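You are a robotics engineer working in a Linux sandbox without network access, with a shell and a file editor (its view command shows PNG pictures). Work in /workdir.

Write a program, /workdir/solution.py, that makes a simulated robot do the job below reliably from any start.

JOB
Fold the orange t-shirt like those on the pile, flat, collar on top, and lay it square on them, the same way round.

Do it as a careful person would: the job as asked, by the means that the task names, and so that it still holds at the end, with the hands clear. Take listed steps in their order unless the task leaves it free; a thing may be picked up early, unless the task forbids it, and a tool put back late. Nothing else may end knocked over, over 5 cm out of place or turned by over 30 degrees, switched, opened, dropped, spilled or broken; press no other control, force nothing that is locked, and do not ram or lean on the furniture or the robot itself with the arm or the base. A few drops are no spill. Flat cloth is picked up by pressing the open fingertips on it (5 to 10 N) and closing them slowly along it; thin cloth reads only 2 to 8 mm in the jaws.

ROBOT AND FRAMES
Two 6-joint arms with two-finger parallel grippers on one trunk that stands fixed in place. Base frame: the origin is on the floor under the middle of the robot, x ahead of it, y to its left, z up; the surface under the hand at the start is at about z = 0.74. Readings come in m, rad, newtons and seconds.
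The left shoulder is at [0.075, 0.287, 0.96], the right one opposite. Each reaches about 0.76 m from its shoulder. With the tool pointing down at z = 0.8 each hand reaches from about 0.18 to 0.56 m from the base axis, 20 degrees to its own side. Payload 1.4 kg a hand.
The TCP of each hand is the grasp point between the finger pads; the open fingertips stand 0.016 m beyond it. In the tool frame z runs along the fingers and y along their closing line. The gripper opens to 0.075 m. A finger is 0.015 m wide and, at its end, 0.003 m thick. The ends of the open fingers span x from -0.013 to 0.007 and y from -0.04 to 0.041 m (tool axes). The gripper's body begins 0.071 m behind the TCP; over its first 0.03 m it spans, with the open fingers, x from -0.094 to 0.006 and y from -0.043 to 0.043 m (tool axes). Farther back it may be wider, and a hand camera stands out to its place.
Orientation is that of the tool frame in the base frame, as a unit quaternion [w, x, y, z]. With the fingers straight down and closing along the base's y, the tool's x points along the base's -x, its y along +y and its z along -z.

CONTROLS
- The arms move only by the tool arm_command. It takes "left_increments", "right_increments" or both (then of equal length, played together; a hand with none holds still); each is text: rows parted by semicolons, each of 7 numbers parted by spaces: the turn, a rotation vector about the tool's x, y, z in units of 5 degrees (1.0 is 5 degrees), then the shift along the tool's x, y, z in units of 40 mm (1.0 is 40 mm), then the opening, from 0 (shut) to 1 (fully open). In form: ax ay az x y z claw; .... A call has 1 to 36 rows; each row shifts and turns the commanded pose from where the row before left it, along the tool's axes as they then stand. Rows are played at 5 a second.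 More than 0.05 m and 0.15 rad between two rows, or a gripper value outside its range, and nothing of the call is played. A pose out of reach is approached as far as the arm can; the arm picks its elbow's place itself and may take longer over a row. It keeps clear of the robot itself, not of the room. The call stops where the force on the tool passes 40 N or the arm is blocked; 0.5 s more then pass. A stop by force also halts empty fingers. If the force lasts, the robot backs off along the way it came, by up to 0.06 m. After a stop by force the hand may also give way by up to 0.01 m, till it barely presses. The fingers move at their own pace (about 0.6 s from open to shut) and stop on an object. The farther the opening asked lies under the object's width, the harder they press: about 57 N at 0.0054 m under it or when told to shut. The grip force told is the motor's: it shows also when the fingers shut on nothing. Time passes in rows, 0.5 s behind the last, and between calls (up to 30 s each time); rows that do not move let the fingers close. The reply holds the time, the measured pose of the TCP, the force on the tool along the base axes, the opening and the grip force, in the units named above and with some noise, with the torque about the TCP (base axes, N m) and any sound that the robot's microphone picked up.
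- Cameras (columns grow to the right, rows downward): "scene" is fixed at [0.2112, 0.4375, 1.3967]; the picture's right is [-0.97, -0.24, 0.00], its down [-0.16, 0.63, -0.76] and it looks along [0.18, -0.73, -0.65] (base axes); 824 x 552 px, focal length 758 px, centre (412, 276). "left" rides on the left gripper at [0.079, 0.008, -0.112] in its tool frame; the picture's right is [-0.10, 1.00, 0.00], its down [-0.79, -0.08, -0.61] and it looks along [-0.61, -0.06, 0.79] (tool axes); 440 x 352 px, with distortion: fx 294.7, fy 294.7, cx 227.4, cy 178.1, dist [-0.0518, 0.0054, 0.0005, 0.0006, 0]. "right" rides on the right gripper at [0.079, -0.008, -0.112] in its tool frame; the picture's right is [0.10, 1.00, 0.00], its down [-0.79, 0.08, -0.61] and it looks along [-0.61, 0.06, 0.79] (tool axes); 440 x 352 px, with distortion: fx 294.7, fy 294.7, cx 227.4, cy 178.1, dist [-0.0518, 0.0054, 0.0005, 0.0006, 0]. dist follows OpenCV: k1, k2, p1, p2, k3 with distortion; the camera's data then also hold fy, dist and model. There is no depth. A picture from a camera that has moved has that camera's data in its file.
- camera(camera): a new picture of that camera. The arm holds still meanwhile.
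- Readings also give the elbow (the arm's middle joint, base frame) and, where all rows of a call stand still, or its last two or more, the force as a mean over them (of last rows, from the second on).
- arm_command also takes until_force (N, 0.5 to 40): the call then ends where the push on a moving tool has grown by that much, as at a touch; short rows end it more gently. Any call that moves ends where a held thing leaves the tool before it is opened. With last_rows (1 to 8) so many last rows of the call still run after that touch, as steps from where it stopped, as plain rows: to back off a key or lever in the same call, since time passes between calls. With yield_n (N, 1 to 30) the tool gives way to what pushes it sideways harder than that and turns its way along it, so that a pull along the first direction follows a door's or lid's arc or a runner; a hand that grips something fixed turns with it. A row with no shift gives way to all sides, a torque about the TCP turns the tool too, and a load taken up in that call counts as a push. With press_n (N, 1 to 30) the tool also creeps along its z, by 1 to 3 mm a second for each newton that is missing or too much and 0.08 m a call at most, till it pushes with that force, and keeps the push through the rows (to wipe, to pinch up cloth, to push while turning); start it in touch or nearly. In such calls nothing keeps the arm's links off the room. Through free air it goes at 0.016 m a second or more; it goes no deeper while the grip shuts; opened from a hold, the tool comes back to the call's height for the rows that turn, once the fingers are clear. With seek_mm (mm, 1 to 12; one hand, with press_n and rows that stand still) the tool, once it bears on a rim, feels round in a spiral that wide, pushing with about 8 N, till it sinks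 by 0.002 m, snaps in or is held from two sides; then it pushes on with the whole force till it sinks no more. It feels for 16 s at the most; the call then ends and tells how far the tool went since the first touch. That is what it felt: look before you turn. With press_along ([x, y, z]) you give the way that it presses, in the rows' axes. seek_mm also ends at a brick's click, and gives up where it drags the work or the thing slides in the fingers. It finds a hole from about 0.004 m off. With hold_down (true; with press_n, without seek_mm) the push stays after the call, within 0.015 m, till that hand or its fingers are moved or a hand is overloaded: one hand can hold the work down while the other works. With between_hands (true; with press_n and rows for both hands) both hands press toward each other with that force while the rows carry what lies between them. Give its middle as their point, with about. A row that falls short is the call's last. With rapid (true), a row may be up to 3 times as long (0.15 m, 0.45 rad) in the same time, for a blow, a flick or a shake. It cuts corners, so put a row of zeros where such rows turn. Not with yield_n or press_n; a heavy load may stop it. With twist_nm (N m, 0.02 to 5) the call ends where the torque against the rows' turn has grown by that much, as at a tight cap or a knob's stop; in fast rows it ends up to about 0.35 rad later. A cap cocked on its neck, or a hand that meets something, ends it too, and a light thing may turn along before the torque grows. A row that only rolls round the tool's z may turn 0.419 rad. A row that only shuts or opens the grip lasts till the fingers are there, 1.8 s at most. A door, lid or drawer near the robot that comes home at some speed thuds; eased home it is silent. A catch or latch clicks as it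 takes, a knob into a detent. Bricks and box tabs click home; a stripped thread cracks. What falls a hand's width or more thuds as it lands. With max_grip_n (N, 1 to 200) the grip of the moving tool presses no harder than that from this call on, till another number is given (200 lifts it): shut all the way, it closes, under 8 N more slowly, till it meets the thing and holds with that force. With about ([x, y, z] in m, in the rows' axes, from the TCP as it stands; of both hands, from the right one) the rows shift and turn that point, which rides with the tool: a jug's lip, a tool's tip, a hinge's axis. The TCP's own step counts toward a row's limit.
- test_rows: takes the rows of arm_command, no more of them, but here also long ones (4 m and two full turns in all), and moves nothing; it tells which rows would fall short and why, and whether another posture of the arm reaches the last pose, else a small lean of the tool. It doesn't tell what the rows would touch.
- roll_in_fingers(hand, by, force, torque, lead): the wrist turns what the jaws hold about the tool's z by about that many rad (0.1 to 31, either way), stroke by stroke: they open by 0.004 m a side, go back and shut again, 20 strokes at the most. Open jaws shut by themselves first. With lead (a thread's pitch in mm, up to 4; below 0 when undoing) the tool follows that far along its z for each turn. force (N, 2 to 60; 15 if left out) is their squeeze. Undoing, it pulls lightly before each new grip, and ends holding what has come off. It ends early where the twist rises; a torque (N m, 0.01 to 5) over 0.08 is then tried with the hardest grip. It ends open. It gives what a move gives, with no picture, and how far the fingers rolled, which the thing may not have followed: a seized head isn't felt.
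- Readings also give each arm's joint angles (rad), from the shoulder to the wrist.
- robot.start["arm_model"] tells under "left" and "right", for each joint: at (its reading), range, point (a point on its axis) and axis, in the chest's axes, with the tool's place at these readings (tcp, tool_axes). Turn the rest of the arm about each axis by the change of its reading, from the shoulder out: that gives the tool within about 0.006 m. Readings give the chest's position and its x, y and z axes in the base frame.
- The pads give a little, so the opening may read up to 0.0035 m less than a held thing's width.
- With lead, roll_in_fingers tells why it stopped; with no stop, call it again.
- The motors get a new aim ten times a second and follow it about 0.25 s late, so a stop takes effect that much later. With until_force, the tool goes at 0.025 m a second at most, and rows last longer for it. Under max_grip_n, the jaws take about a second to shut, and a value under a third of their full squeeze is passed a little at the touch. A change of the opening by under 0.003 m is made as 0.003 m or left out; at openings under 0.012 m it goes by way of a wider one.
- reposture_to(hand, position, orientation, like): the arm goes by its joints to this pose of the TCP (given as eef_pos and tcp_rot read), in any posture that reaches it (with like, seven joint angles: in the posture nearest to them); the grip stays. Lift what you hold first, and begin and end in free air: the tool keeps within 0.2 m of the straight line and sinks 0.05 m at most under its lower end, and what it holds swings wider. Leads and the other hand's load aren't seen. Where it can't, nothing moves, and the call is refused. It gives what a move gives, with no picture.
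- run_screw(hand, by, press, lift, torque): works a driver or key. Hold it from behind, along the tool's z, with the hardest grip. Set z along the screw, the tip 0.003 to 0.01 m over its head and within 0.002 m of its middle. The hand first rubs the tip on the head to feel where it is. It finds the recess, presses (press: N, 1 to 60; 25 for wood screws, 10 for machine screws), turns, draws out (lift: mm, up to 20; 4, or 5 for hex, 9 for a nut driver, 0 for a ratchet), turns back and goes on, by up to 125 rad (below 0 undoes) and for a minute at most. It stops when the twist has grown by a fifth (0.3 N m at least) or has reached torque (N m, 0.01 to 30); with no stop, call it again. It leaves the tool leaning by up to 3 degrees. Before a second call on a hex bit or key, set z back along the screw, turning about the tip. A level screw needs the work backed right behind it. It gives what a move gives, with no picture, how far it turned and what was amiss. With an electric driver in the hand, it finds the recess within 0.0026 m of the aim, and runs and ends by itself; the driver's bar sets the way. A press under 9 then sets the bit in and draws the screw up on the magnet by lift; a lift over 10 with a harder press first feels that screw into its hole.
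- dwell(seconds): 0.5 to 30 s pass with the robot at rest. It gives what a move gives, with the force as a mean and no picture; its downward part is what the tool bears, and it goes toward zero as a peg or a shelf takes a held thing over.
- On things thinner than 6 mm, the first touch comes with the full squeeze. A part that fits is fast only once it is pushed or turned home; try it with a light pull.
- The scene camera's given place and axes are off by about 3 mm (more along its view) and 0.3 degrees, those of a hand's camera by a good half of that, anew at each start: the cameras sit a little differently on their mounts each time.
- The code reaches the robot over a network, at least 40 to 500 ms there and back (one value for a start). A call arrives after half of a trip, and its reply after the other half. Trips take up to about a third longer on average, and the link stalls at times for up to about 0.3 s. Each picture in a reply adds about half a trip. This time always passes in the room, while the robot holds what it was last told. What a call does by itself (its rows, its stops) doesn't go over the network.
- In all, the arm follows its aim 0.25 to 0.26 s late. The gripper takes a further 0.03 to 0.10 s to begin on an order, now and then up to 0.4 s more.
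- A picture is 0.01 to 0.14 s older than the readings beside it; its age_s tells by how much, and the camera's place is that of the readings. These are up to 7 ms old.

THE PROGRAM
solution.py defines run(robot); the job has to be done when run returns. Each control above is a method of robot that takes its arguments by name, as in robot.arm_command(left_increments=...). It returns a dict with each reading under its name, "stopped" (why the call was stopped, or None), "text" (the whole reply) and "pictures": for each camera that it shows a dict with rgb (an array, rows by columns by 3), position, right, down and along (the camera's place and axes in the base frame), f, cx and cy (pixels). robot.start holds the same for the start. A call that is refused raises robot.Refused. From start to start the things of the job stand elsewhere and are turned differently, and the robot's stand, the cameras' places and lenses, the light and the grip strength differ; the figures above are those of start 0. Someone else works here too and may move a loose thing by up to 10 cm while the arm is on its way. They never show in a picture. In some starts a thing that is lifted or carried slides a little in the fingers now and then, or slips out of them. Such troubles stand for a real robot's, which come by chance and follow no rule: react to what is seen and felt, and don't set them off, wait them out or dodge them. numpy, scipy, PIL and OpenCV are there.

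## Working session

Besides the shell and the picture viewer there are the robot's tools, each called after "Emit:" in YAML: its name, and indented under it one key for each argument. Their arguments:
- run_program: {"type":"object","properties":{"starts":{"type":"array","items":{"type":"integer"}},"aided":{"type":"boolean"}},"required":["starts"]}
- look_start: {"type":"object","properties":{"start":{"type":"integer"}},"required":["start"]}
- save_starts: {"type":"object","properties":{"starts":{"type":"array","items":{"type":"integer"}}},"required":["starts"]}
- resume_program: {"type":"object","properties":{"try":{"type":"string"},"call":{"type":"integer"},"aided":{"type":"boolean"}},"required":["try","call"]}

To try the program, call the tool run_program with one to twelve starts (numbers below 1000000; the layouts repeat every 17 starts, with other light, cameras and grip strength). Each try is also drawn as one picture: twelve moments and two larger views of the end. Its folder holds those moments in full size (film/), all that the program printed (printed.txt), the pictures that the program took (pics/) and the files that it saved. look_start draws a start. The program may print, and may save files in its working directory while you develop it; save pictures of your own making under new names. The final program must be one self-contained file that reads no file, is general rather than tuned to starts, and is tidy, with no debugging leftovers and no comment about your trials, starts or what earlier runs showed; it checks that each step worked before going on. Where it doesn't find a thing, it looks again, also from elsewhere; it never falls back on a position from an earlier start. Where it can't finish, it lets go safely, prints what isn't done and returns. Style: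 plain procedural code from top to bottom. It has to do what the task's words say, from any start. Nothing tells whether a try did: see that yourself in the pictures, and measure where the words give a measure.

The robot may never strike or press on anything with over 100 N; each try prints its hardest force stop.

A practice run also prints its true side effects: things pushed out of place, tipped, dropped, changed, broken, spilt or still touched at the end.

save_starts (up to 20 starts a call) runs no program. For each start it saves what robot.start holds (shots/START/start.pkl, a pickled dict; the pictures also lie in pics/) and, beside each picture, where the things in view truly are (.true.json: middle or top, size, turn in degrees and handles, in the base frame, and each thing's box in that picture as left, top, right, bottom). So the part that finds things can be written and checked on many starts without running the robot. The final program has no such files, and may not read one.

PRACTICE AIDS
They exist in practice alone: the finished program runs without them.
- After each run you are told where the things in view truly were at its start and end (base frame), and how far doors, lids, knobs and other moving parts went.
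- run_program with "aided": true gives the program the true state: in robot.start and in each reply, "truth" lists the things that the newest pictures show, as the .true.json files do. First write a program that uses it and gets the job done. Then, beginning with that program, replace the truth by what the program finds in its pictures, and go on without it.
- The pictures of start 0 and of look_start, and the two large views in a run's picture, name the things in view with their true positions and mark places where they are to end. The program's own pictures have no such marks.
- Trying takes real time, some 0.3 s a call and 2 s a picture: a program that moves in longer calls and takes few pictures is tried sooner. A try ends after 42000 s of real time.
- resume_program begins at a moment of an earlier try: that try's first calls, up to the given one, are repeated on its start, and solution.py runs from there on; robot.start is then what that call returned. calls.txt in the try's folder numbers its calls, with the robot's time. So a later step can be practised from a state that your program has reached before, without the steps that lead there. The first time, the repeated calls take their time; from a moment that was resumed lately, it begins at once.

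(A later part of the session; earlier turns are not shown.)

```bash
cd /workdir/dev; cat src/a_arm.py
```

```text
import cv2
import numpy as np
from scipy.linalg import block_diag
from scipy.spatial.transform import Rotation

HANDS = ("left", "right")
SIDE = {"left": 1, "right": -1}
OTHER = {"left": "right", "right": "left"}
TABLE = 0.74
OPEN = 0.075
UP = np.array([0.0, 0.0, 1.0])

state = {}


class Trouble(Exception):
    """A step has failed; the text tells what is not done."""


# ---------------------------------------------------------------- geometry

def turn(vector):
    return Rotation.from_rotvec(vector).as_matrix()


def heading(degrees):
    return np.array([np.cos(np.radians(degrees)), np.sin(np.radians(degrees)), 0.0])


def bearing(vector):
    return np.degrees(np.arctan2(vector[1], vector[0]))


def wrapped(angle):
    return (angle + np.pi) % (2 * np.pi) - np.pi


def unit(vector):
    return vector / (np.linalg.norm(vector, axis=-1, keepdims=True) + 1e-12)


def tool(yaw, tilt=0.0, toward=None):
    """Fingers down and closing across the heading yaw; their tips lean by tilt toward a heading."""
    axis = heading((yaw if toward is None else toward) - 90)
    return turn(np.radians(tilt) * axis) @ turn(np.radians(yaw) * UP) @ np.diag([-1.0, 1.0, -1.0])


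def blend(a, b, share):
    return a @ turn(share * Rotation.from_matrix(a.T @ b).as_rotvec())


# ---------------------------------------------------------------- the arms' build

UPPER_ARM, FOREARM, FOREARM_BEND = 0.264, 0.2523, 0.2409
WRIST, HAND_LENGTH, HAND_OFFSET = 0.074, 0.1664, 0.0439
# Balls that stand for the hand: x, y, z (tool axes), radius, and the way that they follow the opening.
HAND_BALLS = np.array([[x, s * y, z, radius, s * follows] for s in (-1, 1) for x, y, z, radius, follows in (
    (0.003, 0.002, 0.011, 0.01, 0.5), (-0.002, 0.018, -0.02, 0.012, 0.5), (-0.062, 0.023, -0.057, 0.008, 0.5),
    (-0.004, 0.051, -0.053, 0.014, 0), (-0.085, 0.051, -0.068, 0.012, 0))]
    + [[-0.05, 0, -0.11, 0.028, 0], [-0.046, 0, -0.17, 0.036, 0], [0.089, 0, -0.125, 0.012, 0], [0.028, 0, -0.115, 0.013, 0]])
FINGERTIPS = [0, 5]
SAG = np.array([0, 0.01, 0, 0.025, 0, 0])
STAND_FRONT, STAND_TOP = 0.163, 0.864


def shoulder(hand):
    return np.array([0.06, 0.3 * SIDE[hand], 0.96])


def joints(hand, position, axes):
    """Joint angles for tool poses, and how far the elbow has to stretch."""
    x, y, z = axes[..., 0], axes[..., 1], axes[..., 2]
    wrist = position - HAND_LENGTH * z - HAND_OFFSET * x - shoulder(hand)
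    swing = np.arctan2(wrist[..., 1], wrist[..., 0])
    c, s = np.cos(swing), np.sin(swing)
    pitch = np.arctan2(-z[..., 2], z[..., 0] * c + z[..., 1] * s)
    yaw = np.arcsin(np.clip(z[..., 1] * c - z[..., 0] * s, -1, 1))
    back = np.stack([np.sin(pitch) * c, np.sin(pitch) * s, np.cos(pitch)], -1)
    roll = np.arctan2((y * back).sum(-1), -(x * back).sum(-1))
    out = np.hypot(wrist[..., 0], wrist[..., 1]) - 0.02 - WRIST * np.cos(pitch)
    high = wrist[..., 2] + WRIST * np.sin(pitch)
    stretch = np.hypot(out, high)
    span, rise = np.clip(stretch, 0.05, UPPER_ARM + FOREARM - 1e-6), np.arctan2(high, out)
    upper = rise + np.arccos(np.clip((UPPER_ARM ** 2 + span ** 2 - FOREARM ** 2) / (2 * UPPER_ARM * span), -1, 1))
    fore = rise - np.arccos(np.clip((FOREARM ** 2 + span ** 2 - UPPER_ARM ** 2) / (2 * FOREARM * span), -1, 1))
    fore = fore - FOREARM_BEND
    return np.stack([swing, np.pi / 2 - upper, upper - fore, pitch + fore, yaw, roll], -1), stretch


def links_of(hand, angles):
    """The places of shoulder, elbow and wrist, the way the wrist points, and the normal of the arm's plane."""
    swing, lift, elbow, pitch = (angles[..., k, None] for k in range(4))
    out = np.cos(swing) * [1, 0, 0] + np.sin(swing) * [0, 1, 0]
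    upper = np.pi / 2 - lift
    fore = upper - elbow
    ways = [np.cos(a) * out + np.sin(a) * UP for a in (upper, fore + FOREARM_BEND, fore - pitch)]
    root = shoulder(hand) + 0.02 * out
    bend = root + UPPER_ARM * ways[0]
    return root, bend, bend + FOREARM * ways[1], ways[2], np.cross(UP, out)


def tool_pose(hand, angles):
    """Tool poses for joint angles."""
    _, _, wrist, way, across = links_of(hand, angles)
    yaw, roll = angles[..., 4, None], angles[..., 5, None]
    back = np.cross(way, across)
    z = np.cos(yaw) * way + np.sin(yaw) * across
    x = -np.cos(roll) * back + np.sin(roll) * np.cross(back, z)
    return wrist + WRIST * way + HAND_LENGTH * z + HAND_OFFSET * x, np.stack([x, np.cross(z, x), z], -1)


def balls_of(hand, position, axes, gap):
    """Centres and radii of balls that fill the hand and the arm, for true poses, as the controller sees them."""
    angles = joints(hand, position - state["local"][hand], axes)[0] - state["offsets"][hand]
    position, axes = tool_pose(hand, angles)
    local = HAND_BALLS[:, :3] + np.multiply.outer(gap, HAND_BALLS[:, 4:] * [0, 1, 0])
    root, bend, wrist, way, across = links_of(hand, angles)
    arm = [(wrist, 0.03), (wrist + WRIST * way + 0.063 * np.cross(way, across), 0.036), (bend, 0.07)]
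    arm += [(bend + f * (wrist - bend), 0.045) for f in (0.25, 0.5, 0.75)]
    arm += [(bend + f * (root - bend), 0.045) for f in (0.25, 0.5)]
    centres = np.concatenate([position[..., None, :] + np.einsum("...ij,...kj->...ki", axes, local),
                              np.stack([centre for centre, _ in arm], -2)], -2)
    return centres, np.r_[HAND_BALLS[:, 3], [radius for _, radius in arm]]


def overlaps(a, b):
    """By how many metres each pair from two sets of balls is closer than it should be."""
    apart = np.linalg.norm(a[0][..., :, None, :] - b[0][..., None, :, :], axis=-1)
    return (0.018 + a[1][:, None] + b[1] - apart).reshape(*apart.shape[:-2], -1)


def shifted(hand, position, axes, offsets):
    """The pose that results when the joints stand off by these angles."""
    angles = joints(hand, position, axes)[0]
    (p0, r0), (p1, r1) = tool_pose(hand, angles), tool_pose(hand, angles + offsets)
    return position + p1 - p0, r1 @ np.swapaxes(r0, -1, -2) @ axes


def strains(hand, position, axes, gap):
    """By how many metres true poses overstep the arm's reach, its joints' ends, the stand and the table."""
    angles, stretch = joints(hand, position - state["local"][hand], axes)
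    angles = angles - state["offsets"][hand]
    centres, radii = balls = balls_of(hand, position, axes, gap)
    front, top = centres[..., 0] - STAND_FRONT - 0.004, centres[..., 2] - STAND_TOP - 0.009
    stand = np.where((front > 0) & (top > 0), np.hypot(front, top), np.maximum(front, top))
    table = np.delete(TABLE - 0.004 + radii - centres[..., 2], FINGERTIPS, -1)
    reach = np.stack([0.19 - stretch, stretch - 0.508, 0.2 * (-1.2 - angles[..., 1])], -1)
    return np.concatenate([reach, 0.2 * (np.abs(angles[..., 3:]) - [1.5, 1.45, 2.0]), radii - stand, table], -1), balls


def tcp_for(tip, axes, gap=0.0):
    """The TCP that puts the middle between the fingertips over tip, their lowest corner at its height."""
    lever = axes @ np.array([-0.003, 0, 0.016])
    lever[..., 2] -= 0.01 * np.abs(axes[..., 2, 0]) + (gap / 2 + 0.002) * np.abs(axes[..., 2, 1])
    return tip - lever


def tip_of(pose):
    return pose[0] - tcp_for(np.zeros(3), pose[1], pose[2])


def plan(goals, weights=None, smooth=1.0):
    """Poses for each hand's list of (tip, axes, gap) goals, turned no more than reach and room call for.

    A hand's weights tell how much a turn about the vertical, the tool's x and the tool's y is shunned.
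    """
    hands, count = list(goals), max(len(path) for path in goals.values())
    tips, wanted, gaps = ({hand: np.array([path[min(k, len(path) - 1)][part] for k in range(count)])
                           for hand, path in goals.items()} for part in range(3))
    size = 3 * len(hands)

    def poses_of(turns):
        poses = {}
        for k, hand in enumerate(hands):
            yaw, lean, tilt = (turn((turns[..., 3 * k + i, None] * axis).reshape(-1, 3)).reshape(*turns.shape[:-1], 3, 3)
                               for i, axis in enumerate((UP, [1, 0, 0], [0, 1, 0])))
            axes = yaw @ wanted[hand] @ lean @ tilt
            poses[hand] = tcp_for(tips[hand], axes, gaps[hand]), axes, gaps[hand]
        return poses

    def faults_of(turns):
        faults, balls = zip(*[strains(hand, *pose) for hand, pose in poses_of(turns).items()])
        return np.concatenate(faults + ((overlaps(*balls),) if len(balls) == 2 else ()), -1)

    prior = np.kron(np.eye(count), np.diag(np.ravel([(weights or {}).get(hand, (1, 1, 1)) for hand in hands]) ** 2))
    steps = np.kron(np.diff(np.eye(count), axis=0), np.eye(size))
    prior = prior + smooth ** 2 * steps.T @ steps
    turns = np.zeros((count, size))
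    for round_ in range(45):
        faults = faults_of(turns + 1e-4 * np.eye(size + 1, size, -1)[:, None])
        softness = 0.0012 + 0.01 * 0.85 ** round_
        costs = 0.15 * np.logaddexp(0, faults / softness)
        slopes = (costs[1:] - costs[0]) / 1e-4
        normal = prior + block_diag(*np.einsum("ink,jnk->nij", slopes, slopes))
        step = -np.linalg.solve(normal, prior @ turns.ravel() + np.einsum("ink,nk->ni", slopes, costs[0]).ravel())
        turns += 0.6 * step.reshape(count, size) / max(1, np.abs(step).max() / 0.25)
    worst = faults_of(turns).max(-1)
    if worst.max() > 0.004:
        raise Trouble("out of reach: " + ", ".join(f"{hand} hand at {tips[hand][worst.argmax()].round(2)}" for hand in hands))
    return {hand: list(zip(*poses)) for hand, poses in poses_of(turns).items()}


def pose_near(hand, tip, axes, gap=0.0):
    return plan({hand: [(tip, axes, gap)]})[hand][0]


# ---------------------------------------------------------------- moving

def read_pose(hand):
    w, x, y, z = state["reply"][hand + "_tcp_rot"]
    return np.array(state["reply"][hand + "_eef_pos"]), Rotation.from_quat([x, y, z, w]).as_matrix()


def gap_of(hand):
    return state["reply"][hand + "_finger_gap"]


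def true_pose(hand):
    position, axes = shifted(hand, *read_pose(hand), state["offsets"][hand])
    return position + state["local"][hand], axes, gap_of(hand)


def to_command(hand, pose):
    position, axes = shifted(hand, pose[0] - state["local"][hand], pose[1], -state["offsets"][hand])
    return position + state["push"][hand], axes, pose[2]


def aim_of(hand):
    """The true pose that the hand was last sent to."""
    position, axes, gap = state["command"][hand]
    position, axes = shifted(hand, position - state["push"][hand], axes, state["offsets"][hand])
    return position + state["local"][hand], axes, gap


def rows_between(a, b, step):
    angle = Rotation.from_matrix(a[1].T @ b[1]).magnitude()
    return max(1, int(np.ceil(max(np.linalg.norm(b[0] - a[0]) / step, angle / 0.145) - 0.02)))


def move(paths, step=0.04):
    """Lead the hands through their lists of true poses (TCP, axes, gap), in step with each other."""
    length = max(len(path) for path in paths.values())
    poses = {hand: [state["command"][hand]] for hand in paths}
    for k in range(length):
        goals = {hand: to_command(hand, path[min(k, len(path) - 1)]) for hand, path in paths.items()}
        count = max(rows_between(poses[hand][-1], goals[hand], step) for hand in paths)
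        for hand, b in goals.items():
            a = poses[hand][-1]
            poses[hand] += [(a[0] + (b[0] - a[0]) * f, blend(a[1], b[1], f), a[2] + (b[2] - a[2]) * f)
                            for f in np.arange(1, count + 1) / count]
    for first in range(0, len(next(iter(poses.values()))) - 1, 36):
        rows = {}
        for hand in paths:
            part = poses[hand][first:first + 37]
            rows[hand + "_increments"] = ";".join(row_text(a, b) for a, b in zip(part, part[1:]))
            state["command"][hand] = part[-1]
        reply = state["reply"] = state["robot"].arm_command(**rows)
        short = max(np.linalg.norm(read_pose(hand)[0] - state["command"][hand][0]) for hand in paths)
        if reply["stopped"] or ("out of reach" in reply["text"] and short > 0.02):
            for hand in paths:
                state["command"][hand] = (*read_pose(hand), state["command"][hand][2])
            raise Trouble(f"the arm fell short of its way ({reply['stopped'] or 'out of reach'})")


def row_text(a, b):
    angles = np.degrees(Rotation.from_matrix(a[1].T @ b[1]).as_rotvec()) / 5
    shift = a[1].T @ (b[0] - a[0]) / 0.04
    return " ".join(f"{value:.5f}" for value in (*angles, *shift, np.clip(b[2] / OPEN, 0, 1)))


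def travel(goals):
    """Take empty hands to these poses by evenly turning joints, keeping them off the table."""
    paths = {}
    for hand, goal in goals.items():
        state["local"][hand], state["push"][hand] = np.zeros(3), np.zeros(3)
        start = aim_of(hand)
        a, b = joints(hand, *start[:2])[0], joints(hand, *goal[:2])[0]
        positions, axes = tool_pose(hand, a + (b - a) * np.linspace(0, 1, 121)[1:-1, None])
        lowest = min(start[0][2], goal[0][2], 0.9)
        paths[hand] = [start] + [(np.maximum(p, [-1, -1, lowest]), r, goal[2]) for p, r in zip(positions, axes)] + [goal]
    keep = [0]
    for k in range(1, 120):
        if any(rows_between(path[keep[-1]], path[k + 1], 0.045) > 1 for path in paths.values()):
            keep.append(k)
    move({hand: [path[k] for k in keep[1:] + [120]] for hand, path in paths.items()}, 0.048)


def parked(hand):
    return np.array([0.3, 0.45 * SIDE[hand], 0.95]), tool(20 * SIDE[hand], 15), OPEN


def park(hands=HANDS):
    away = [hand for hand in hands if np.linalg.norm(aim_of(hand)[0] - parked(hand)[0]) > 0.03]
    if away:
        travel({hand: parked(hand) for hand in away})


def begin(robot):
    state.update(robot=robot, reply=robot.start, offsets={}, local={}, push={}, command={})
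    for hand in HANDS:
        state["offsets"][hand] = SAG.copy()
        state["local"][hand], state["push"][hand] = np.zeros(3), np.zeros(3)
        state["command"][hand] = (*read_pose(hand), min(gap_of(hand), OPEN))
```

```bash
cd /workdir/dev; cat src/b_see.py src/c_cloth.py
```

```text
# ---------------------------------------------------------------- seeing

# Half the outline of a t-shirt that lies flat: along it from the hem, and across from its middle.
HALF_SHIRT = [(0, 0.1825), (0.296, 0.1825), (0.279, 0.22), (0.378, 0.281), (0.387, 0.275), (0.455, 0.153),
              (0.487, 0.07), (0.499, 0.057), (0.487, 0.03), (0.484, 0)]
SHIRT = np.array([(a, -b) for a, b in HALF_SHIRT] + HALF_SHIRT[-2::-1])[::-1]
CLOTH = TABLE + 0.003
GRID = np.stack(np.meshgrid(np.arange(0, 1.001, 0.01), np.arange(-0.8, 0.801, 0.01), indexing="ij"), -1)


def orthonormal(matrix):
    u, _, v = np.linalg.svd(matrix)
    return u @ v


def project(view, points, pose):
    local = (points - pose[0]) @ pose[1]
    depth = np.maximum(local[..., 2], 1e-3)
    x, y = local[..., 0] / depth, local[..., 1] / depth
    k1, k2, p1, p2, k3 = view["dist"]
    r = np.minimum(x * x + y * y, 2.5)
    radial = 1 + k1 * r + k2 * r ** 2 + k3 * r ** 3
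    x, y = x * radial + 2 * p1 * x * y + p2 * (r + 2 * x * x), y * radial + p1 * (r + 2 * y * y) + 2 * p2 * x * y
    return np.stack([x, y], -1) * view["lens"].diagonal()[:2] + view["lens"][:2, 2]


def rays(view, pixels):
    flat = cv2.undistortPoints(pixels.astype(float).reshape(-1, 1, 2), view["lens"], view["dist"]).reshape(-1, 2)
    return np.c_[flat, np.ones(len(flat))]


def on_plane(directions, pose, height):
    """Where rays of a camera meet a level plane, and how far off that is."""
    directions = directions @ pose[1].T
    distance = (height - pose[0][2]) / np.minimum(directions[:, 2], -0.05)
    return (pose[0] + distance[:, None] * directions)[:, :2], distance


def make_view(name, picture):
    """A picture with its lens, its camera's place as read, and the pixels that the own gripper or the stand hides."""
    axes = orthonormal(np.array([picture["right"], picture["down"], picture["along"]]).T)
    view = {"name": name, "rgb": picture["rgb"], "pose": (np.array(picture["position"]), axes),
            "lens": np.array([[picture["f"], 0, picture["cx"]], [0, picture.get("fy", picture["f"]), picture["cy"]],
                              [0, 0, 1.0]]),
            "dist": np.array(picture.get("dist", np.zeros(5)), float)}
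    hidden = np.zeros(view["rgb"].shape[:2], np.uint8)
    if name in HANDS:
        position, axes = view["hand"] = read_pose(name)
        half = gap_of(name) / 2
        parts = [[[0.008, s * (half - 0.001), 0.018], [0.008, s * (half + 0.004), 0.018],
                  [-0.013, s * (half - 0.001), 0.018], [0.008, s * (half + 0.029), -0.066],
                  [0.008, s * (half - 0.001), -0.07], [-0.06, s * (half - 0.001), -0.06]] for s in (-1, 1)]
        parts.append([[x, y, z] for x in (0.008, -0.094) for y in (-0.062, 0.062) for z in (-0.064, -0.09)])
        for part in parts:
            corners = project(view, position + np.array(part) @ axes.T, view["pose"])
            cv2.fillConvexPoly(hidden, cv2.convexHull(corners.astype(np.int32)), 1)
        hidden = cv2.dilate(hidden, np.ones((13, 13), np.uint8))
    hidden[:3], hidden[-3:], hidden[:, :3], hidden[:, -3:] = 1, 1, 1, 1
    pixels = np.indices(hidden.shape)[::-1, ::4, ::4]
    stand = on_plane(rays(view, pixels.reshape(2, -1).T), camera_pose(view), STAND_TOP)[0][:, 0] < STAND_FRONT + 0.004
    stand = cv2.resize(stand.reshape(pixels.shape[1:]).astype(np.uint8), hidden.shape[::-1])
    view["hidden"] = (hidden | stand) > 0
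    return view


def take_view(name):
    return make_view(name, state["robot"].camera(camera=name)["pictures"][name])


def camera_pose(view, offsets=None, error=np.zeros(6)):
    """The camera's true place and axes; error turns and shifts it further, about the TCP for a hand."""
    position, axes = view["pose"]
    pivot, rotation, shift = position, turn(error[:3]), error[3:]
    if "hand" in view:
        pivot = view["hand"][0]
        place, tool_axes = shifted(view["name"], *view["hand"], (offsets or state["offsets"])[view["name"]])
        rotation, shift = rotation @ tool_axes @ view["hand"][1].T, shift + place - pivot
    return pivot + shift + rotation @ (position - pivot), rotation @ axes


def balanced(rgb):
    """Red, green and blue of a picture, scaled so that its grey parts are neutral."""
    smooth = cv2.GaussianBlur(rgb, (0, 0), 0.9) + 4.0
    sample = smooth[::4, ::4].reshape(-1, 3)
    sample = np.vstack([sample / sample[:, 1:2], np.ones(3)])
    grey = sample[(np.abs(np.log(sample[:, 0])) < 0.24) & (np.abs(np.log(sample[:, 0] / sample[:, 2])) < 0.45)]
    return np.moveaxis(smooth / np.median(grey, 0), -1, 0)


def orange(rgb):
    red, green, blue_ = balanced(rgb)
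    return (red > 1.24 * green) & (red > 1.36 * blue_)


def blue(rgb):
    red, _, blue_ = balanced(rgb)
    return (blue_ > 1.32 * red) & (blue_ > 35)


def pixels_of(view, points):
    """The rows and columns at which a view has these points, and whether it shows them."""
    pose = camera_pose(view)
    pixels = np.clip(project(view, points, pose), 0, np.array(view["hidden"].shape[::-1]) - 1).astype(int)
    where = pixels[..., 1], pixels[..., 0]
    return where, ~view["hidden"][where] & (unit(points - pose[0]) @ pose[1][:, 2] > 0.6)


def votes_for(views, colour, height):
    """For each centimetre of the table: 1 where the views show the colour, -1 where they do not, 0 where none sees."""
    points = np.concatenate([GRID, np.full((*GRID.shape[:2], 1), height)], -1)
    found, seen = np.zeros(GRID.shape[:2]), np.zeros(GRID.shape[:2])
    for view in views:
        where, shown = pixels_of(view, points)
        found, seen = found + (shown & colour(view["rgb"])[where]), seen + shown
    return (2 * found - seen) / np.maximum(seen, 1)


def search(votes, outline, yaws):
    """The frame, with one of these yaws, at which the outline gathers most votes, and their area in square metres."""
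    best = []
    for yaw in np.radians(yaws):
        stamp = np.zeros((121, 121))
        corners = placed(outline, np.array([60, 60, yaw, 100]))
        cv2.fillPoly(stamp, [np.round(corners[:, ::-1]).astype(np.int32)], 1)
        score = cv2.filter2D(votes, -1, stamp, borderType=cv2.BORDER_CONSTANT)
        at = np.unravel_index(score.argmax(), score.shape)
        best.append((score[at] * 1e-4, *GRID[at], yaw))
    area, *frame = max(best)
    return np.r_[frame, 1], area


def edges_of(view, mask, every=4):
    """Rays to points on the mask's outline that nothing hides, and rays to a step farther along it."""
    mask = cv2.morphologyEx(mask.astype(np.uint8), cv2.MORPH_OPEN, np.ones((3, 3), np.uint8))
    lines = [c[:, 0] for c in cv2.findContours(mask, cv2.RETR_EXTERNAL, cv2.CHAIN_APPROX_NONE)[0]
             if cv2.contourArea(c) > 150]
    if not lines:
        return np.zeros((0, 3)), np.zeros((0, 3))
    pixels = np.vstack(lines)
    along = unit(np.vstack([np.roll(line, -4, 0) - np.roll(line, 4, 0) for line in lines]))
    chosen = np.flatnonzero(~view["hidden"][pixels[:, 1], pixels[:, 0]])[::every]
    if not len(chosen):
        return np.zeros((0, 3)), np.zeros((0, 3))
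    return rays(view, pixels[chosen] + 0.5), rays(view, pixels[chosen] + 0.5 + along[chosen])


def placed(outline, frame):
    """An outline's points on the table for a frame (x, y, yaw in rad, scale)."""
    c, s = np.cos(frame[2]), np.sin(frame[2])
    return frame[:2] + frame[3] * np.asarray(outline) @ np.array([[c, s], [-s, c]])


def nearest_sides(points, along, outline):
    """For edge points, the nearest side of the outline that runs their way, and the distance to it."""
    sides = np.roll(outline, -1, 0) - outline
    offsets = points[:, None] - outline
    share = np.clip((offsets * sides).sum(-1) / (sides * sides).sum(-1), 0, 1)
    distance = np.linalg.norm(offsets - share[..., None] * sides, axis=-1) + 0.2 * (along @ unit(sides).T > -0.75)
    return distance.argmin(1), distance.min(1)


def fit_edges(edge_sets, model, spread, height=CLOTH, reach=0.04):
    """Fit parameters, with these prior spreads about zero, so that the edges lie on an outline.

    model(x) gives the cameras' poses and the outline. Returns x and each edge point's distance from the outline.
    """
    x = np.zeros(len(spread))
    for tolerance in np.r_[np.geomspace(reach, 0.002, 8), 0.002, 0.002]:
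        poses, outline = model(x)
        matches = []
        for (first, second), pose in zip(edge_sets, poses):
            points, distance = on_plane(first, pose, height)
            side, miss = nearest_sides(points, unit(on_plane(second, pose, height)[0] - points), outline)
            matches.append((side, miss, 1 / (1 + (miss / tolerance) ** 2) / (0.003 + 0.012 * distance)))

        def residuals(values):
            poses, outline = model(values)
            normals = unit(np.roll(outline, -1, 0) - outline) @ np.array([[0, -1], [1, 0]])
            parts = [((on_plane(edges[0], pose, height)[0] - outline[side]) * normals[side]).sum(1) * weight
                     for edges, pose, (side, _, weight) in zip(edge_sets, poses, matches)]
            return np.concatenate(parts + [values / spread])

        now = residuals(x)
        slopes = np.stack([(residuals(x + 1e-5 * e) - now) / 1e-5 for e in np.eye(len(x))], 1)
        x = x - np.linalg.lstsq(slopes, now, rcond=None)[0]
    return x, [miss for _, miss, _ in matches]


def look_pose(hand, target, top=1.25):
    """A pose from which the hand's camera looks down on target from as high and as straight as it can."""
    mount = orthonormal(np.array([[-0.1 * SIDE[hand], 1, 0], [-0.79, -0.08 * SIDE[hand], -0.61],
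                                  [-0.61, -0.06 * SIDE[hand], 0.79]]).T)
    yaw, height, back, aside = (a.ravel() for a in np.meshgrid(
        np.radians(np.arange(-150, 151, 15)), np.arange(top, 0.99, -0.03), np.arange(-0.1, 0.21, 0.05),
        np.arange(-0.18, 0.19, 0.06)))
    ahead = np.c_[np.cos(yaw), np.sin(yaw), 0 * yaw]
    camera = np.r_[target[:2], 0] + height[:, None] * UP - back[:, None] * ahead + aside[:, None] * np.cross(UP, ahead)
    along = unit(np.r_[target[:2], TABLE] + 0.16 * (height - TABLE)[:, None] * ahead - camera)
    down = unit(ahead - along * (ahead * along).sum(1, keepdims=True))
    axes = np.stack([np.cross(down, along), down, along], -1) @ mount.T
    places = camera - axes @ np.array([0.079, 0.008 * SIDE[hand], -0.112])
    angles = joints(hand, places, axes)[0]
    good = (strains(hand, places, axes, OPEN)[0] < -0.004).all(1) & (np.abs(angles[:, 3:]) < [1.42, 1.4, 1.93]).all(1)
    good &= (places[:, 0] > 0.2) & (places[:, 2] > 0.88)
    if not good.any():
        raise Trouble(f"the {hand} hand cannot look at {np.round(target, 2)}")
    best = np.where(good, height - 2 * (back ** 2 + aside ** 2) - 0.011 * np.abs(yaw), -9).argmax()
    return places[best], axes[best], OPEN


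def look_at(hand, target, top=1.25):
    travel({hand: look_pose(hand, target, top)})
    return take_view(hand)


def look_with_both(target):
    """A picture from high above with each hand's camera."""
    views = []
    for hand in HANDS:
        park([OTHER[hand]])
        views.append(look_at(hand, target))
    park()
    return views


def share_on(misses, tolerance=0.006):
    return float(np.mean(np.r_[np.concatenate(misses), 1] < tolerance))


def calibrate(views, frame):
    """Refine the flat shirt's frame, and learn from it how far the joints stand off their readings."""
    edge_sets = [edges_of(view, orange(view["rgb"]), 5) for view in views]
    spread = [0.05, 0.05, 0.2, 0.01] + 2 * [0.01, 0.007, 0.012, 0.04, 0.04, 0.05]
    for view in views:
        spread += [0.006] * 3 + [0.002 if "hand" in view else 0.003] * 3

    def offsets_of(x):
        return {"left": SAG + x[4:10], "right": SAG + x[10:16]}

    def model(x):
        poses = [camera_pose(view, offsets_of(x), error) for view, error in zip(views, x[16:].reshape(-1, 6))]
        return poses, placed(SHIRT, frame + x[:4])

    x, misses = fit_edges(edge_sets, model, np.array(spread))
    return frame + x[:4], offsets_of(x), misses


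def flat_outline(shape):
    return SHIRT


def strip_outline(shape):
    """The shirt with its sides folded in: shape holds changes of its half widths and of its ends."""
    sides = [[(end, s * (0.107 + widths[0])), (0.24, s * (0.107 + widths[1])), (0.474 + shape[8], s * (0.107 + widths[2]))]
             for s, widths, end in ((1, shape[:3], shape[6]), (-1, shape[3:6], shape[7]))]
    neck = [(along + shape[8], across) for along, across in HALF_SHIRT[6:]]
    return np.array(sides[0] + neck + [(a, -b) for a, b in neck[-2::-1]] + sides[1][::-1])


def half_outline(shape):
    """The shirt with its left side folded in."""
    return np.vstack([strip_outline(shape)[:3], SHIRT[6:]])


def folded_outline(shape):
    """A folded shirt about its middle, the collar ahead: shape holds changes of length, width and taper."""
    length, width, taper = 0.117 + shape[0] / 2, 0.104 + shape[1] / 2, shape[2] / 2
    half = [(-length, width - taper), (0, width), (length, width)]
    return np.array(half + [(a, -b) for a, b in half[::-1]])


# For each form of the shirt: its outline, the spreads of its shape values and the height of its edges.
FORMS = {"flat": (flat_outline, [], CLOTH),
         "half": (half_outline, [0.015] * 6 + [0.005, 0.005, 0.004], TABLE + 0.005),
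         "strip": (strip_outline, [0.015] * 6 + [0.01] * 3, TABLE + 0.006),
         "folded": (folded_outline, [0.02, 0.02, 0.01], TABLE + 0.012)}


def fit_form(views, form, frame, colour=orange, raised=0.0):
    """Refine a form's frame and shape from the colour's edges in the views."""
    outline_of, spread, height = FORMS[form]
    edge_sets = [edges_of(view, colour(view["rgb"]), 4) for view in views]
    first = 3 + len(spread)
    spread = [0.03, 0.03, 0.15] + spread + ([0.005] * 3 + [0.002] * 3) * len(views)

    def model(x):
        poses = [camera_pose(view, error=error) for view, error in zip(views, x[first:].reshape(-1, 6))]
        return poses, placed(outline_of(x[3:first]), frame + np.r_[x[:3], 0])

    x, misses = fit_edges(edge_sets, model, np.array(spread), height + raised, 0.03)
    found = {"form": form, "frame": frame + np.r_[x[:3], 0], "outline": outline_of(x[3:first]), "match": share_on(misses)}
    (note if colour is orange else log)("fit", form, found["frame"][:2], round(np.degrees(found["frame"][2]), 1), x[3:first].round(3), round(found["match"], 2))  #D
    return found


def search_form(votes, form, yaws):
    outline_of, spread, _ = FORMS[form]
    return search(votes, outline_of(np.zeros(len(spread))), yaws)

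# ---------------------------------------------------------------- handling cloth

def plan_pinches(wishes, gap, weights=(1, 8, 0.7)):
    """Pinches of edges for (spot, inward heading) wishes: one finger stands on spot, the other one closes toward it."""
    goals = {}
    for hand, (spot, inward) in wishes.items():
        easy = 0.6 * bearing(spot - shoulder(hand)[:2])
        axes = tool(easy + (inward - easy) % 180 - 90)
        goals[hand] = [(np.r_[spot, TABLE + height] - heading(inward) * opening / 2, axes, opening)
                       for height, opening in ((0.04, gap), (-0.005, gap), (-0.005, 0.0))]
    grasps = {}
    for hand, poses in plan(goals, dict.fromkeys(goals, weights), 20).items():
        spot, inward = wishes[hand]
        axes = poses[1][1]
        across = unit(axes[:, 1] * [1, 1, 0]) * np.sign(axes[:, 1] @ heading(inward))
        grasps[hand] = {"spot": np.array(spot), "axes": axes, "across": across, "gap": gap}
        log("   pinch", hand, np.round(spot, 3), "change", round(bearing(across) - inward), "lean", np.degrees(axes[2, 1]).round(), "tilt", np.degrees(np.arcsin(axes[2, 0])).round())  #D
    return grasps


def pinch_pose(grasp, height, gap=None):
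    gap = grasp["gap"] if gap is None else gap
    tip = np.r_[grasp["spot"], height] - grasp["across"] * gap / 2
    return tcp_for(tip, grasp["axes"], gap), grasp["axes"], gap


def goal_over(grasp, height):
    return tip_of(pinch_pose(grasp, TABLE + height)), grasp["axes"], grasp["gap"]


def poses_for(goals, weights=None):
    return {hand: path[0] for hand, path in plan({hand: [goal] for hand, goal in goals.items()}, weights).items()}


def hover(grasp, height=0.026):
    return [pinch_pose(grasp, TABLE + height)] * 2


def make_up_lag(hand):
    state["push"][hand] = state["command"][hand][0] - read_pose(hand)[0]


def settle(hand, shirt, spread=0.02):
    """Close over an edge of the shirt, see by how much the hand is off the place where it is thought to be."""
    view = take_view(hand)
    edges, height = edges_of(view, orange(view["rgb"]), 3), FORMS[shirt["form"]][2]
    near = np.linalg.norm(on_plane(edges[0], camera_pose(view), height)[0] - true_pose(hand)[0][:2], axis=1) < 0.11
    edges, outline = (edges[0][near], edges[1][near]), placed(shirt["outline"], shirt["frame"])
    error, misses = fit_edges([edges], lambda x: ([camera_pose(view, error=x)], outline),
                              np.array([0.008] * 3 + [spread, spread, 0.0005]), height, 0.025)
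    note("settle", hand, (error[3:5] * 1000).round(), round(share_on(misses), 2), len(misses[0]))  #D
    if len(misses[0]) < 25 or share_on(misses) < 0.4 or np.linalg.norm(error[3:]) > 0.028:
        raise Trouble(f"the shirt's edge is not under the {hand} hand")
    state["local"][hand] = error[3:]


def pinch(grasps, press=0.005):
    """From hovering, press the open fingertips on the table, and shut them with the inner one staying where it is."""
    feeling = dict(grasps)
    for hand in grasps:
        make_up_lag(hand)
    move({hand: [pinch_pose(grasp, TABLE + z) for z in (0.012, 0.003, -0.004)] for hand, grasp in feeling.items()})
    for depth in (0.004, 0.009, 0.014, 0.019):
        for hand in list(feeling):
            height = tip_of(true_pose(hand))[2] - TABLE
            log("   touch", hand, round(height * 1000, 1), depth)  #D
            if height + depth > 0.004:
                state["local"][hand][2] += 0.001 - height
                state["push"][hand][2] = np.clip(state["push"][hand][2], -0.004, 0)
                del feeling[hand]
        if not feeling:
            break
        move({hand: [pinch_pose(grasp, TABLE - depth - 0.005)] for hand, grasp in feeling.items()})
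    move({hand: [pinch_pose(grasp, TABLE - press, gap) for gap in np.r_[np.linspace(grasp["gap"], 0, 8), 0]]
          for hand, grasp in grasps.items()})
    for hand in grasps:
        state["push"][hand] = np.zeros(3)
    check_hold(grasps)


def check_hold(hands):
    for hand in hands:
        if gap_of(hand) < 0.0007:
            raise Trouble(f"the {hand} hand has no hold of the shirt")


def brush_off(tip, axes, onward):
    """Goals that let go at tip and stroke the pinched bit of cloth flat on the way out."""
    return [(tip + onward * far + UP * high, axes, 0.014)
            for far, high in ((0, 0), (0, 0), (0.015, 0.002), (0.03, 0.005), (0.036, 0.03), (0.036, 0.07))]


def let_go():
    """Open the hands where they are, raise those that are low, and take them aside."""
    for hand in HANDS:
        position, axes, gap = aim_of(hand)
        if position[2] < 0.9:
            gap = max(gap, 0.03)
            move({hand: [(position, axes, gap)] * 2})
            move(plan({hand: [(tip_of((position, axes, gap)) + high * UP, axes, gap) for high in (0.03, 0.07)]}))
    park()
```

```bash
cd /workdir/dev; cat src/d_job.py; cat src/dbg.py dbg.py 2>/dev/null
```

```text
# ---------------------------------------------------------------- finding the shirt and the pile

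WORK = np.array([0.45, -0.03])
PILE_TOP = TABLE + 0.041
HEM_RANGE = 0.16, 0.225


def survey(scene):
    """Find the flat shirt from high and low with both hands' cameras, and set the arms' readings right by it."""
    views = []
    for hand in HANDS:
        park([OTHER[hand]])
        views.append(look_at(hand, WORK))
        travel({hand: (np.array([0.27, 0.07 * SIDE[hand], 0.96]), tool(0), OPEN)})
        views.append(take_view(hand))
    park()
    frame, _ = search(votes_for(views, orange, CLOTH), SHIRT, np.arange(-180, 180, 4))
    frame, offsets, misses = calibrate(views + [scene], frame)
    note("survey", frame, [round(share_on([miss]), 2) for miss in misses])  #D
    if min(share_on([miss]) for miss in misses[:-1]) < 0.5:
        raise Trouble("the orange t-shirt is not found lying flat")
    state["offsets"] = offsets
    return {"form": "flat", "frame": frame, "outline": SHIRT}


def find_pile(first=(0.43, 0.4)):
    """The frame and the outline of the pile's top shirt, which has its print toward the fold."""
    for target in np.array([first, (0.33, 0.48), (0.52, 0.32), (0.45, 0.1)]):
        view = look_at("left", target)
        frame, area = search_form(votes_for([view], blue, PILE_TOP), "folded", np.arange(-90, 90, 4))
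        if area > 0.02:
            break
    else:
        raise Trouble("the pile is not found")
    if np.linalg.norm(frame[:2] - target) > 0.025:
        target, view = frame[:2], look_at("left", frame[:2])
    fits = [fit_form([view], "folded", frame + [0, 0, quarters * np.pi / 2, 0], blue, 0.021) for quarters in range(4)]
    spot = np.mgrid[-0.07:-0.035:0.005, -0.015:0.016:0.005].reshape(2, -1).T
    mask = blue(view["rgb"])

    def print_share(fit):
        where, shown = pixels_of(view, np.c_[placed(spot, fit["frame"]), np.full(len(spot), PILE_TOP)])
        return np.mean(shown & ~mask[where])

    pile = max(fits, key=print_share)
    pile["frame"][2] = wrapped(pile["frame"][2])
    note("pile", pile["frame"], np.array([print_share(fit) for fit in fits]))  #D
    if pile["match"] < 0.5 or print_share(pile) < 0.4:
        raise Trouble("the way round of the pile's shirts is not seen")
    return pile | {"seen at": target}


def see_unfolded(frame):
    """Tell how far the shirt, last seen at frame, has been folded, and where it lies."""
    views = look_with_both(WORK)
    votes = votes_for(views, orange, CLOTH)
    found = {form: search_form(votes, form, np.degrees(frame[2]) + np.arange(-24, 25, 3)) for form in FORMS}
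    note("forms", np.array([area for _, area in found.values()]))  #D
    form = max(found, key=lambda name: found[name][1])
    shirt = fit_form(views, form, np.r_[found[form][0][:3], frame[3]])
    if shirt["match"] < 0.45:
        raise Trouble("the shirt is out of shape")
    if form == "folded":
        shirt["frame"][2] += np.pi
    return shirt


def see_folded(target, yaw, pile):
    """Find the folded shirt, turned by about yaw, on the table or on the pile."""
    for _ in range(3):
        view = look_at("left", target)
        frame, area = search_form(votes_for([view], orange, TABLE + 0.03), "folded", np.degrees(yaw) + np.arange(-39, 40, 3))
        if area > 0.02 and np.linalg.norm(frame[:2] - target) < 0.1:
            on_pile = np.linalg.norm(frame[:2] - pile["frame"][:2]) < 0.12
            return fit_form([view], "folded", frame, orange, (PILE_TOP - TABLE) * on_pile) | {"on pile": on_pile}
        target = frame[:2] if area > 0.005 else WORK + [0, 0.15]
    raise Trouble("the folded shirt is not found")


# ---------------------------------------------------------------- folding

def fold_side(shirt, side, goal, half_width):
    """Take a side by hem corner and cuff, draw the shirt to the goal frame, and lay that side over."""
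    far, near = HANDS[::side]
    frame, yaw = shirt["frame"], np.degrees(goal[2])
    held = {near: (0.014, 0.162), far: (0.376, 0.256)}
    grasps = {}
    for hand, (along, across) in held.items():
        grasps |= plan_pinches({hand: (placed([along, side * across], frame), np.degrees(frame[2]) - 90 * side)}, 0.042)

    def arc(hand, share, at=goal, taut=0.0):
        along, across = held[hand]
        radius, angle = across - half_width - 0.0025, np.pi * share
        landing = 0.012 if hand == near else 0.014 + 0.006 * (side < 0)
        height = TABLE + 0.008 + (landing - 0.008) * share + (0.9 if hand == near else 0.8) * radius * np.sin(angle)
        axes = grasps[hand]["axes"] if hand == far else tool(yaw, 22, yaw + 90 * side)
        return np.r_[placed([along, side * (across - radius * (1 - np.cos(angle) - taut))], at), height], axes, 0.0

    fixed = (20, 20, 20)
    waiting = np.r_[placed([0.33, 0], frame)[0], 0.4 * side, 0.86], tool(0, 25), 0.042
    past_stand = np.maximum(goal_over(grasps[near], 0.04)[0], [0.215, -1, 0]), tool(yaw, -28), 0.042
    ready = poses_for({near: (past_stand[0] + 0.04 * UP, *past_stand[1:])}) | poses_for({far: waiting})
    travel(ready)
    move(plan({near: [past_stand] * 2}))
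    settle(near, shirt)
    move({near: hover(grasps[near])})
    pinch({near: grasps[near]})
    aside = poses_for({near: arc(near, 0.08, frame), far: goal_over(grasps[far], 0.026)}, {far: fixed})[near]
    above = poses_for({far: goal_over(grasps[far], 0.07)})[far]
    move({near: [pinch_pose(grasps[near], TABLE + 0.01, 0.0), aside], far: [ready[far]] * 2 + [above] + hover(grasps[far])})
    settle(far, shirt)
    pinch({far: grasps[far]})
    if np.any(goal != frame):
        move(plan({hand: [arc(hand, 0.1, frame)] + [arc(hand, 0.2, frame + f * (goal - frame), 0.08 * f)
                                                    for f in np.linspace(0, 1, 6)] for hand in held}), 0.03)
        check_hold(HANDS)
        show()  #D
        shares = np.linspace(0.3, 1, 7)
    else:
        shares = np.linspace(0, 1, 9)[1:]
    move(plan({hand: [arc(hand, share) for share in shares] for hand in held}), 0.035)
    for hand in held:
        make_up_lag(hand)
    move(plan({hand: brush_off(*arc(hand, 1)[:2], heading(yaw - 90 * side)) for hand in held}))


def work_frame(frame):
    """Where the flat shirt is drawn to, as far as a pull on its left side can: straight ahead and near."""
    if frame[1] + 0.3 * frame[2] > -0.02:
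        return frame
    nearest = placed(SHIRT[[0, -1]], frame)[:, 0].min()
    sideways = -frame[1]
    along = np.clip(max(0.225, nearest - 0.012) - frame[0], -0.6 * max(sideways, 0), 0.2 * max(sideways, 0))
    return np.array([frame[0] + along, 0, 0, frame[3]])


def fold_in_half(shirt):
    """Take the shoulders and roll the upper half low over the lower one, so that the sleeves stay inside."""
    frame, yaw = shirt["frame"], np.degrees(shirt["frame"][2])
    held = {hand: shirt["outline"][corner] - [0.022, 0.022 * SIDE[hand]] for hand, corner in zip(HANDS, (2, -3))}
    grasps = plan_pinches({hand: (placed(held[hand], frame), yaw + 180 + 45 * SIDE[hand]) for hand in HANDS}, 0.055, (2, 8, 0.5))
    start, end = held["left"][0], 0.046
    way = [(start - 0.002, 0.02, 0), (start - 0.015, 0.05, 0.05), (start - 0.05, 0.075, 0.2), (start - 0.1, 0.085, 0.4),
           (start - 0.155, 0.085, 0.6), (start - 0.21, 0.085, 0.8), (start - 0.26, 0.085, 0.9),
           (end + 0.1, 0.075, 1), (end + 0.05, 0.06, 1), (end + 0.015, 0.04, 1), (end, 0.02, 1)]

    def goal(hand, along, height, turned):
        across = held[hand][1] + 0.004 * SIDE[hand] * min(1, 3 * turned)
        axes = tool(yaw - SIDE[hand] * (45 + 90 * turned), 40 - 25 * turned)
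        return np.r_[placed([along, across], frame), TABLE + height], axes, 0.0

    travel(poses_for({hand: goal_over(grasps[hand], 0.07) for hand in HANDS}))
    move({hand: hover(grasps[hand], 0.032) for hand in HANDS})
    for hand in HANDS:
        settle(hand, shirt, 0.012)
    pinch(grasps, 0.009)
    move({hand: [pinch_pose(grasps[hand], TABLE, 0.0)] for hand in HANDS})
    move(plan({hand: [goal(hand, *point) for point in way] for hand in HANDS}), 0.035)
    for hand in HANDS:
        make_up_lag(hand)
    move(plan({hand: brush_off(*goal(hand, *way[-1])[:2], heading(yaw + 180 - 45 * SIDE[hand])) for hand in HANDS}))


# ---------------------------------------------------------------- moving the folded shirt

def slide(way, surface):
    """Press the left hand's open fingertips on cloth, and lead them through (x, y, turn in rad) points."""
    way = np.array(way)
    swings = np.radians([bearing(point[:2] - shoulder("left")[:2]) for point in way])
    rolls = way[:, 2] - swings
    yaws = np.degrees(way[:, 2] - (rolls.max() + rolls.min()) / 2)

    def goal(k, height):
        return np.r_[way[k, :2], surface + height], tool(yaws[k]), OPEN

    upright = {"left": (8, 4, 1)}
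    travel(poses_for({"left": goal(0, 0.11)}))
    move(plan({"left": [goal(0, 0.06)] * 2}, upright))
    make_up_lag("left")
    move(plan({"left": [goal(0, height) for height in (0.04, 0.02, 0.008, 0.002)]}, upright))
    move(plan({"left": [goal(k, 0.002) for k in range(1, len(way))]}, upright), 0.025)
    move(plan({"left": [goal(-1, height) for height in (0.05, 0.11)]}, upright))


def slide_strip(frame):
    """Slide the shirt lengthwise by its leading part, till both its hem and its shoulders are within reach."""
    far = np.clip(frame[0], HEM_RANGE[0] + 0.02, HEM_RANGE[1] - 0.011) - frame[0]
    start = placed([0.3 if far > 0 else 0.14, 0], frame)
    shift = (far + 0.008 * np.sign(far)) * heading(np.degrees(frame[2]))[:2]
    slide([np.r_[start + share * shift, 0] for share in (0, 0.5, 1)], TABLE - 0.002)


def slide_folded(frame, goal):
    """Slide and turn the folded shirt on the table; a large turn is made where the table has room for it."""
    angle = wrapped(goal[2] - frame[2]) * 1.05
    points = [np.r_[frame[:2], 0], np.r_[goal[:2], angle]]
    if abs(angle) > np.pi / 4:
        points.insert(1, np.array([0.42, 0.02, angle]))
    way = [points[0]]
        count = int(max(np.linalg.norm(b[:2] - a[:2]) / 0.025, abs(b[2] - a[2]) / 0.14)) + 1
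        way += list(np.linspace(a, b, count + 1)[1:])
    slide(way, TABLE)


def draw_on_pile(shirt, pile):
    """Pinch the middle of the edge that faces the pile, lift it and draw the shirt up on to the pile."""
    frame, yaw = shirt["frame"], np.degrees(pile["frame"][2])
    spot = placed([-0.005, shirt["outline"][1, 1] - 0.042], frame)
    grasp = plan_pinches({"left": (spot, np.degrees(frame[2]) - 90)}, 0.07)["left"]

    def goal(across, height, gap=0.0):
        return np.r_[placed([-0.005, across], pile["frame"]), PILE_TOP + height], tool(yaw), gap

    travel(poses_for({"left": goal_over(grasp, 0.11)}))
    move({"left": hover(grasp, 0.05)})
    pinch({"left": grasp})
    way = [(-0.19, 0.004), (-0.165, 0.029), (-0.135, 0.044), (-0.1, 0.049), (-0.06, 0.059), (-0.02, 0.069), (0.06, 0.074)]
    move({"left": [pinch_pose(grasp, TABLE + 0.015, 0.0)] + plan({"left": [goal(*point) for point in way]})["left"]}, 0.03)
    check_hold(["left"])
    show()  #D
    move(plan({"left": [goal(0.076, 0.049), goal(0.088, 0.019), goal(0.088, 0.019)]}), 0.03)
    move(plan({"left": [goal(0.109, height, 0.045) for height in (0.019, 0.024, 0.05, 0.1)]}), 0.03)


def nudge(frame, goal):
    """Slide the shirt on the pile."""
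    shift = goal[:2] - frame[:2]
    shift = shift + 0.012 * unit(shift) * (np.linalg.norm(shift) > 0.008)
    slide([np.r_[frame[:2] + share * shift, share * 1.2 * wrapped(goal[2] - frame[2])] for share in (0, 0.33, 0.67, 1)],
          PILE_TOP + 0.003)


# ---------------------------------------------------------------- the job

def offset_from(frame, goal):
    """How far a frame lies off a goal: along it, across it, and in degrees."""
    along, across = placed(frame[:2] - goal[:2], np.array([0, 0, -goal[2], 1]))
    return np.array([along, across, np.degrees(wrapped(frame[2] - goal[2]))])


def attempt(step, *arguments):
    """Do a step; if it fails, let go, so that the next look tells what is left to do."""
    try:
        step(*arguments)
    except Trouble as trouble:
        print(f"Trying again: {trouble}.")
        let_go()


def fold(shirt, half_width):
    for _ in range(9):
        state["shirt"] = shirt  #D
        frame = shirt["frame"]
        if shirt["form"] == "flat":
            attempt(fold_side, shirt, 1, work_frame(frame), half_width)
        elif shirt["form"] == "half":
            attempt(fold_side, shirt, -1, frame, half_width)
        elif not HEM_RANGE[0] < frame[0] < HEM_RANGE[1]:
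            attempt(slide_strip, frame)
        else:
            attempt(fold_in_half, shirt)
        shirt = see_unfolded(frame)
        show()  #D
        if shirt["form"] == "folded":
            return shirt
    raise Trouble("the shirt is not folded")


def beside(pile, table_edge):
    """The frame next to the pile from which the shirt is drawn on to it."""
    frame = np.r_[placed([0, -0.255], pile["frame"]), pile["frame"][2:]]
    overhang = table_edge - placed(pile["outline"], frame)[:, 0].min()
    return frame + [max(0.0, overhang - 0.03), 0, 0, 0]


def lay_on_pile(shirt, pile, table_edge):
    shirt["on pile"] = False
    for _ in range(9):
        state["shirt"], state["pile"] = shirt, pile  #D
        goal = pile["frame"] if shirt["on pile"] else beside(pile, table_edge)
        off = np.abs(offset_from(shirt["frame"], goal))
        note("off", shirt["on pile"], offset_from(shirt["frame"], goal))  #D
        target = pile["seen at"]
        if shirt["on pile"]:
            if (off < [0.011, 0.011, 4]).all():
                return
            attempt(nudge, shirt["frame"], goal)
        elif (off > [0.02, 0.022, 6]).any():
            attempt(slide_folded, shirt["frame"], goal)
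            target = goal[:2]
        else:
            before, pile = pile, find_pile(target)
            if np.linalg.norm(pile["frame"][:2] - before["frame"][:2]) > 0.012:
                continue
            attempt(draw_on_pile, shirt, pile)
            target = pile["seen at"]
        shirt = see_folded(target, goal[2], pile)
        show()  #D
    raise Trouble("the shirt does not lie square on the pile")


def job():
    shirt = survey(make_view("scene", state["robot"].start["pictures"]["scene"]))
    table_edge = placed(SHIRT[[0, -1]], shirt["frame"])[:, 0].min() - 0.035
    pile = find_pile()
    half_width = np.clip(pile["outline"][1, 1] + 0.005, 0.1, 0.112)
    park()
    state.update(pile=pile, half_width=half_width, table_edge=table_edge)  #D
    lay_on_pile(fold(shirt, half_width), pile, table_edge)
    park()


import time, pickle, copy, base64
np.set_printoptions(precision=3, suppress=True, linewidth=170)
LOG=[]; SNAP={}; T0=time.time(); TXT=[]; TRUTH={}
def log(*a): TXT.append(' '.join(str(k) for k in a))
def note(*a):
    log('##',*a)
    if a[0] in ('EXC','!!','off'): print(f"[{state['robot'].n}]",*a)
def snap(): return copy.deepcopy({k:v for k,v in state.items() if k not in('robot','reply')})
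class Spy:
    def __init__(s,robot,n=0): s.r=robot; s.start=robot.start; s.Refused=robot.Refused; s.n=n
    def __getattr__(s,name):
        def call(**k):
            import sys
            SNAP[s.n]=(SNAP.get(s.n,(snap(),))[0],snap())
            r=getattr(s.r,name)(**k); s.n+=1; SNAP[s.n]=(snap(),None)
            f=sys._getframe(1); tags=[]
            while f and len(tags)<4 and f.f_code.co_name!='run': tags.append(f.f_code.co_name); f=f.f_back
            tag='<'.join(t for t in tags if t not in ('move','take_view','job'))
            LOG.append((s.n,tag,{k:v for k,v in r.items() if k!='pictures'},state['command'].copy())); TRUTH.update({t['name']:t for t in r.get('truth',[])})
            if name=='arm_command':
                for h in HANDS:
                    if h+'_increments' in k:
                        c=state['command'][h]; p=np.array(r[h+'_eef_pos']); w,x,y,z=r[h+'_tcp_rot']; R=Rotation.from_quat([x,y,z,w]).as_matrix()
                        log(f"[{s.n}] {tag} t={r['t']:.1f} w={time.time()-T0:.0f} n={k[h+'_increments'].count(';')+1} {h[0]} tip={tip_of((p,R,r[h+'_finger_gap'])).round(3)} err={((p-c[0])*1000).round()} F={np.round(r[h+'_ft_force'])} gap={r[h+'_finger_gap']} gf={r[h+'_finger_force']:.0f}")
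                extra=[l for l in r['text'].split('\n') if not l.startswith(('left_','right_','chest','t:','left j','right j','stops so far'))]
                if extra: note('!!',extra)
            else: log(f"[{s.n}] {tag} {name} {k} w={time.time()-T0:.0f}")
            return r
        return call
VIEWS={}
_make_view=make_view
def make_view(name,picture):
    v=_make_view(name,picture); VIEWS[state['robot'].n]=v; return v
def dump():
    pickle.dump(LOG,open('log.pkl','wb')); SNAP['end']=snap(); pickle.dump(SNAP,open('state.pkl','wb')); open('log.txt','w').write('\n'.join(TXT)+'\n')
    pickle.dump({n:{k:x for k,x in v.items() if k!='rgb'}|{'hidden':np.packbits(v['hidden'])} for n,v in VIEWS.items()},open('views.pkl','wb'))
RESUME=None
def run(robot):
    spy=Spy(robot,RESUME[0] if RESUME else 0)
    if RESUME:
        begin(spy); state.update(pickle.loads(base64.b64decode(RESUME[1])))
    else: begin(spy)
    try: job()
    except Exception as e:
        import traceback; note('EXC',repr(e),[f'{f.name}:{f.lineno}' for f in traceback.extract_tb(e.__traceback__)[1:]])
        if type(robot).__name__=='Fake': raise
    finally: dump()
def show(cam='scene'):
    take_view(cam); log('    ',[(k['name'][7:11],k['centre'],k['yaw']+90,k['tilt']) for k in TRUTH.values() if 'yaw' in k], [(k['corners'],k['top_z']) for k in TRUTH.values() if 'corners' in k])
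```

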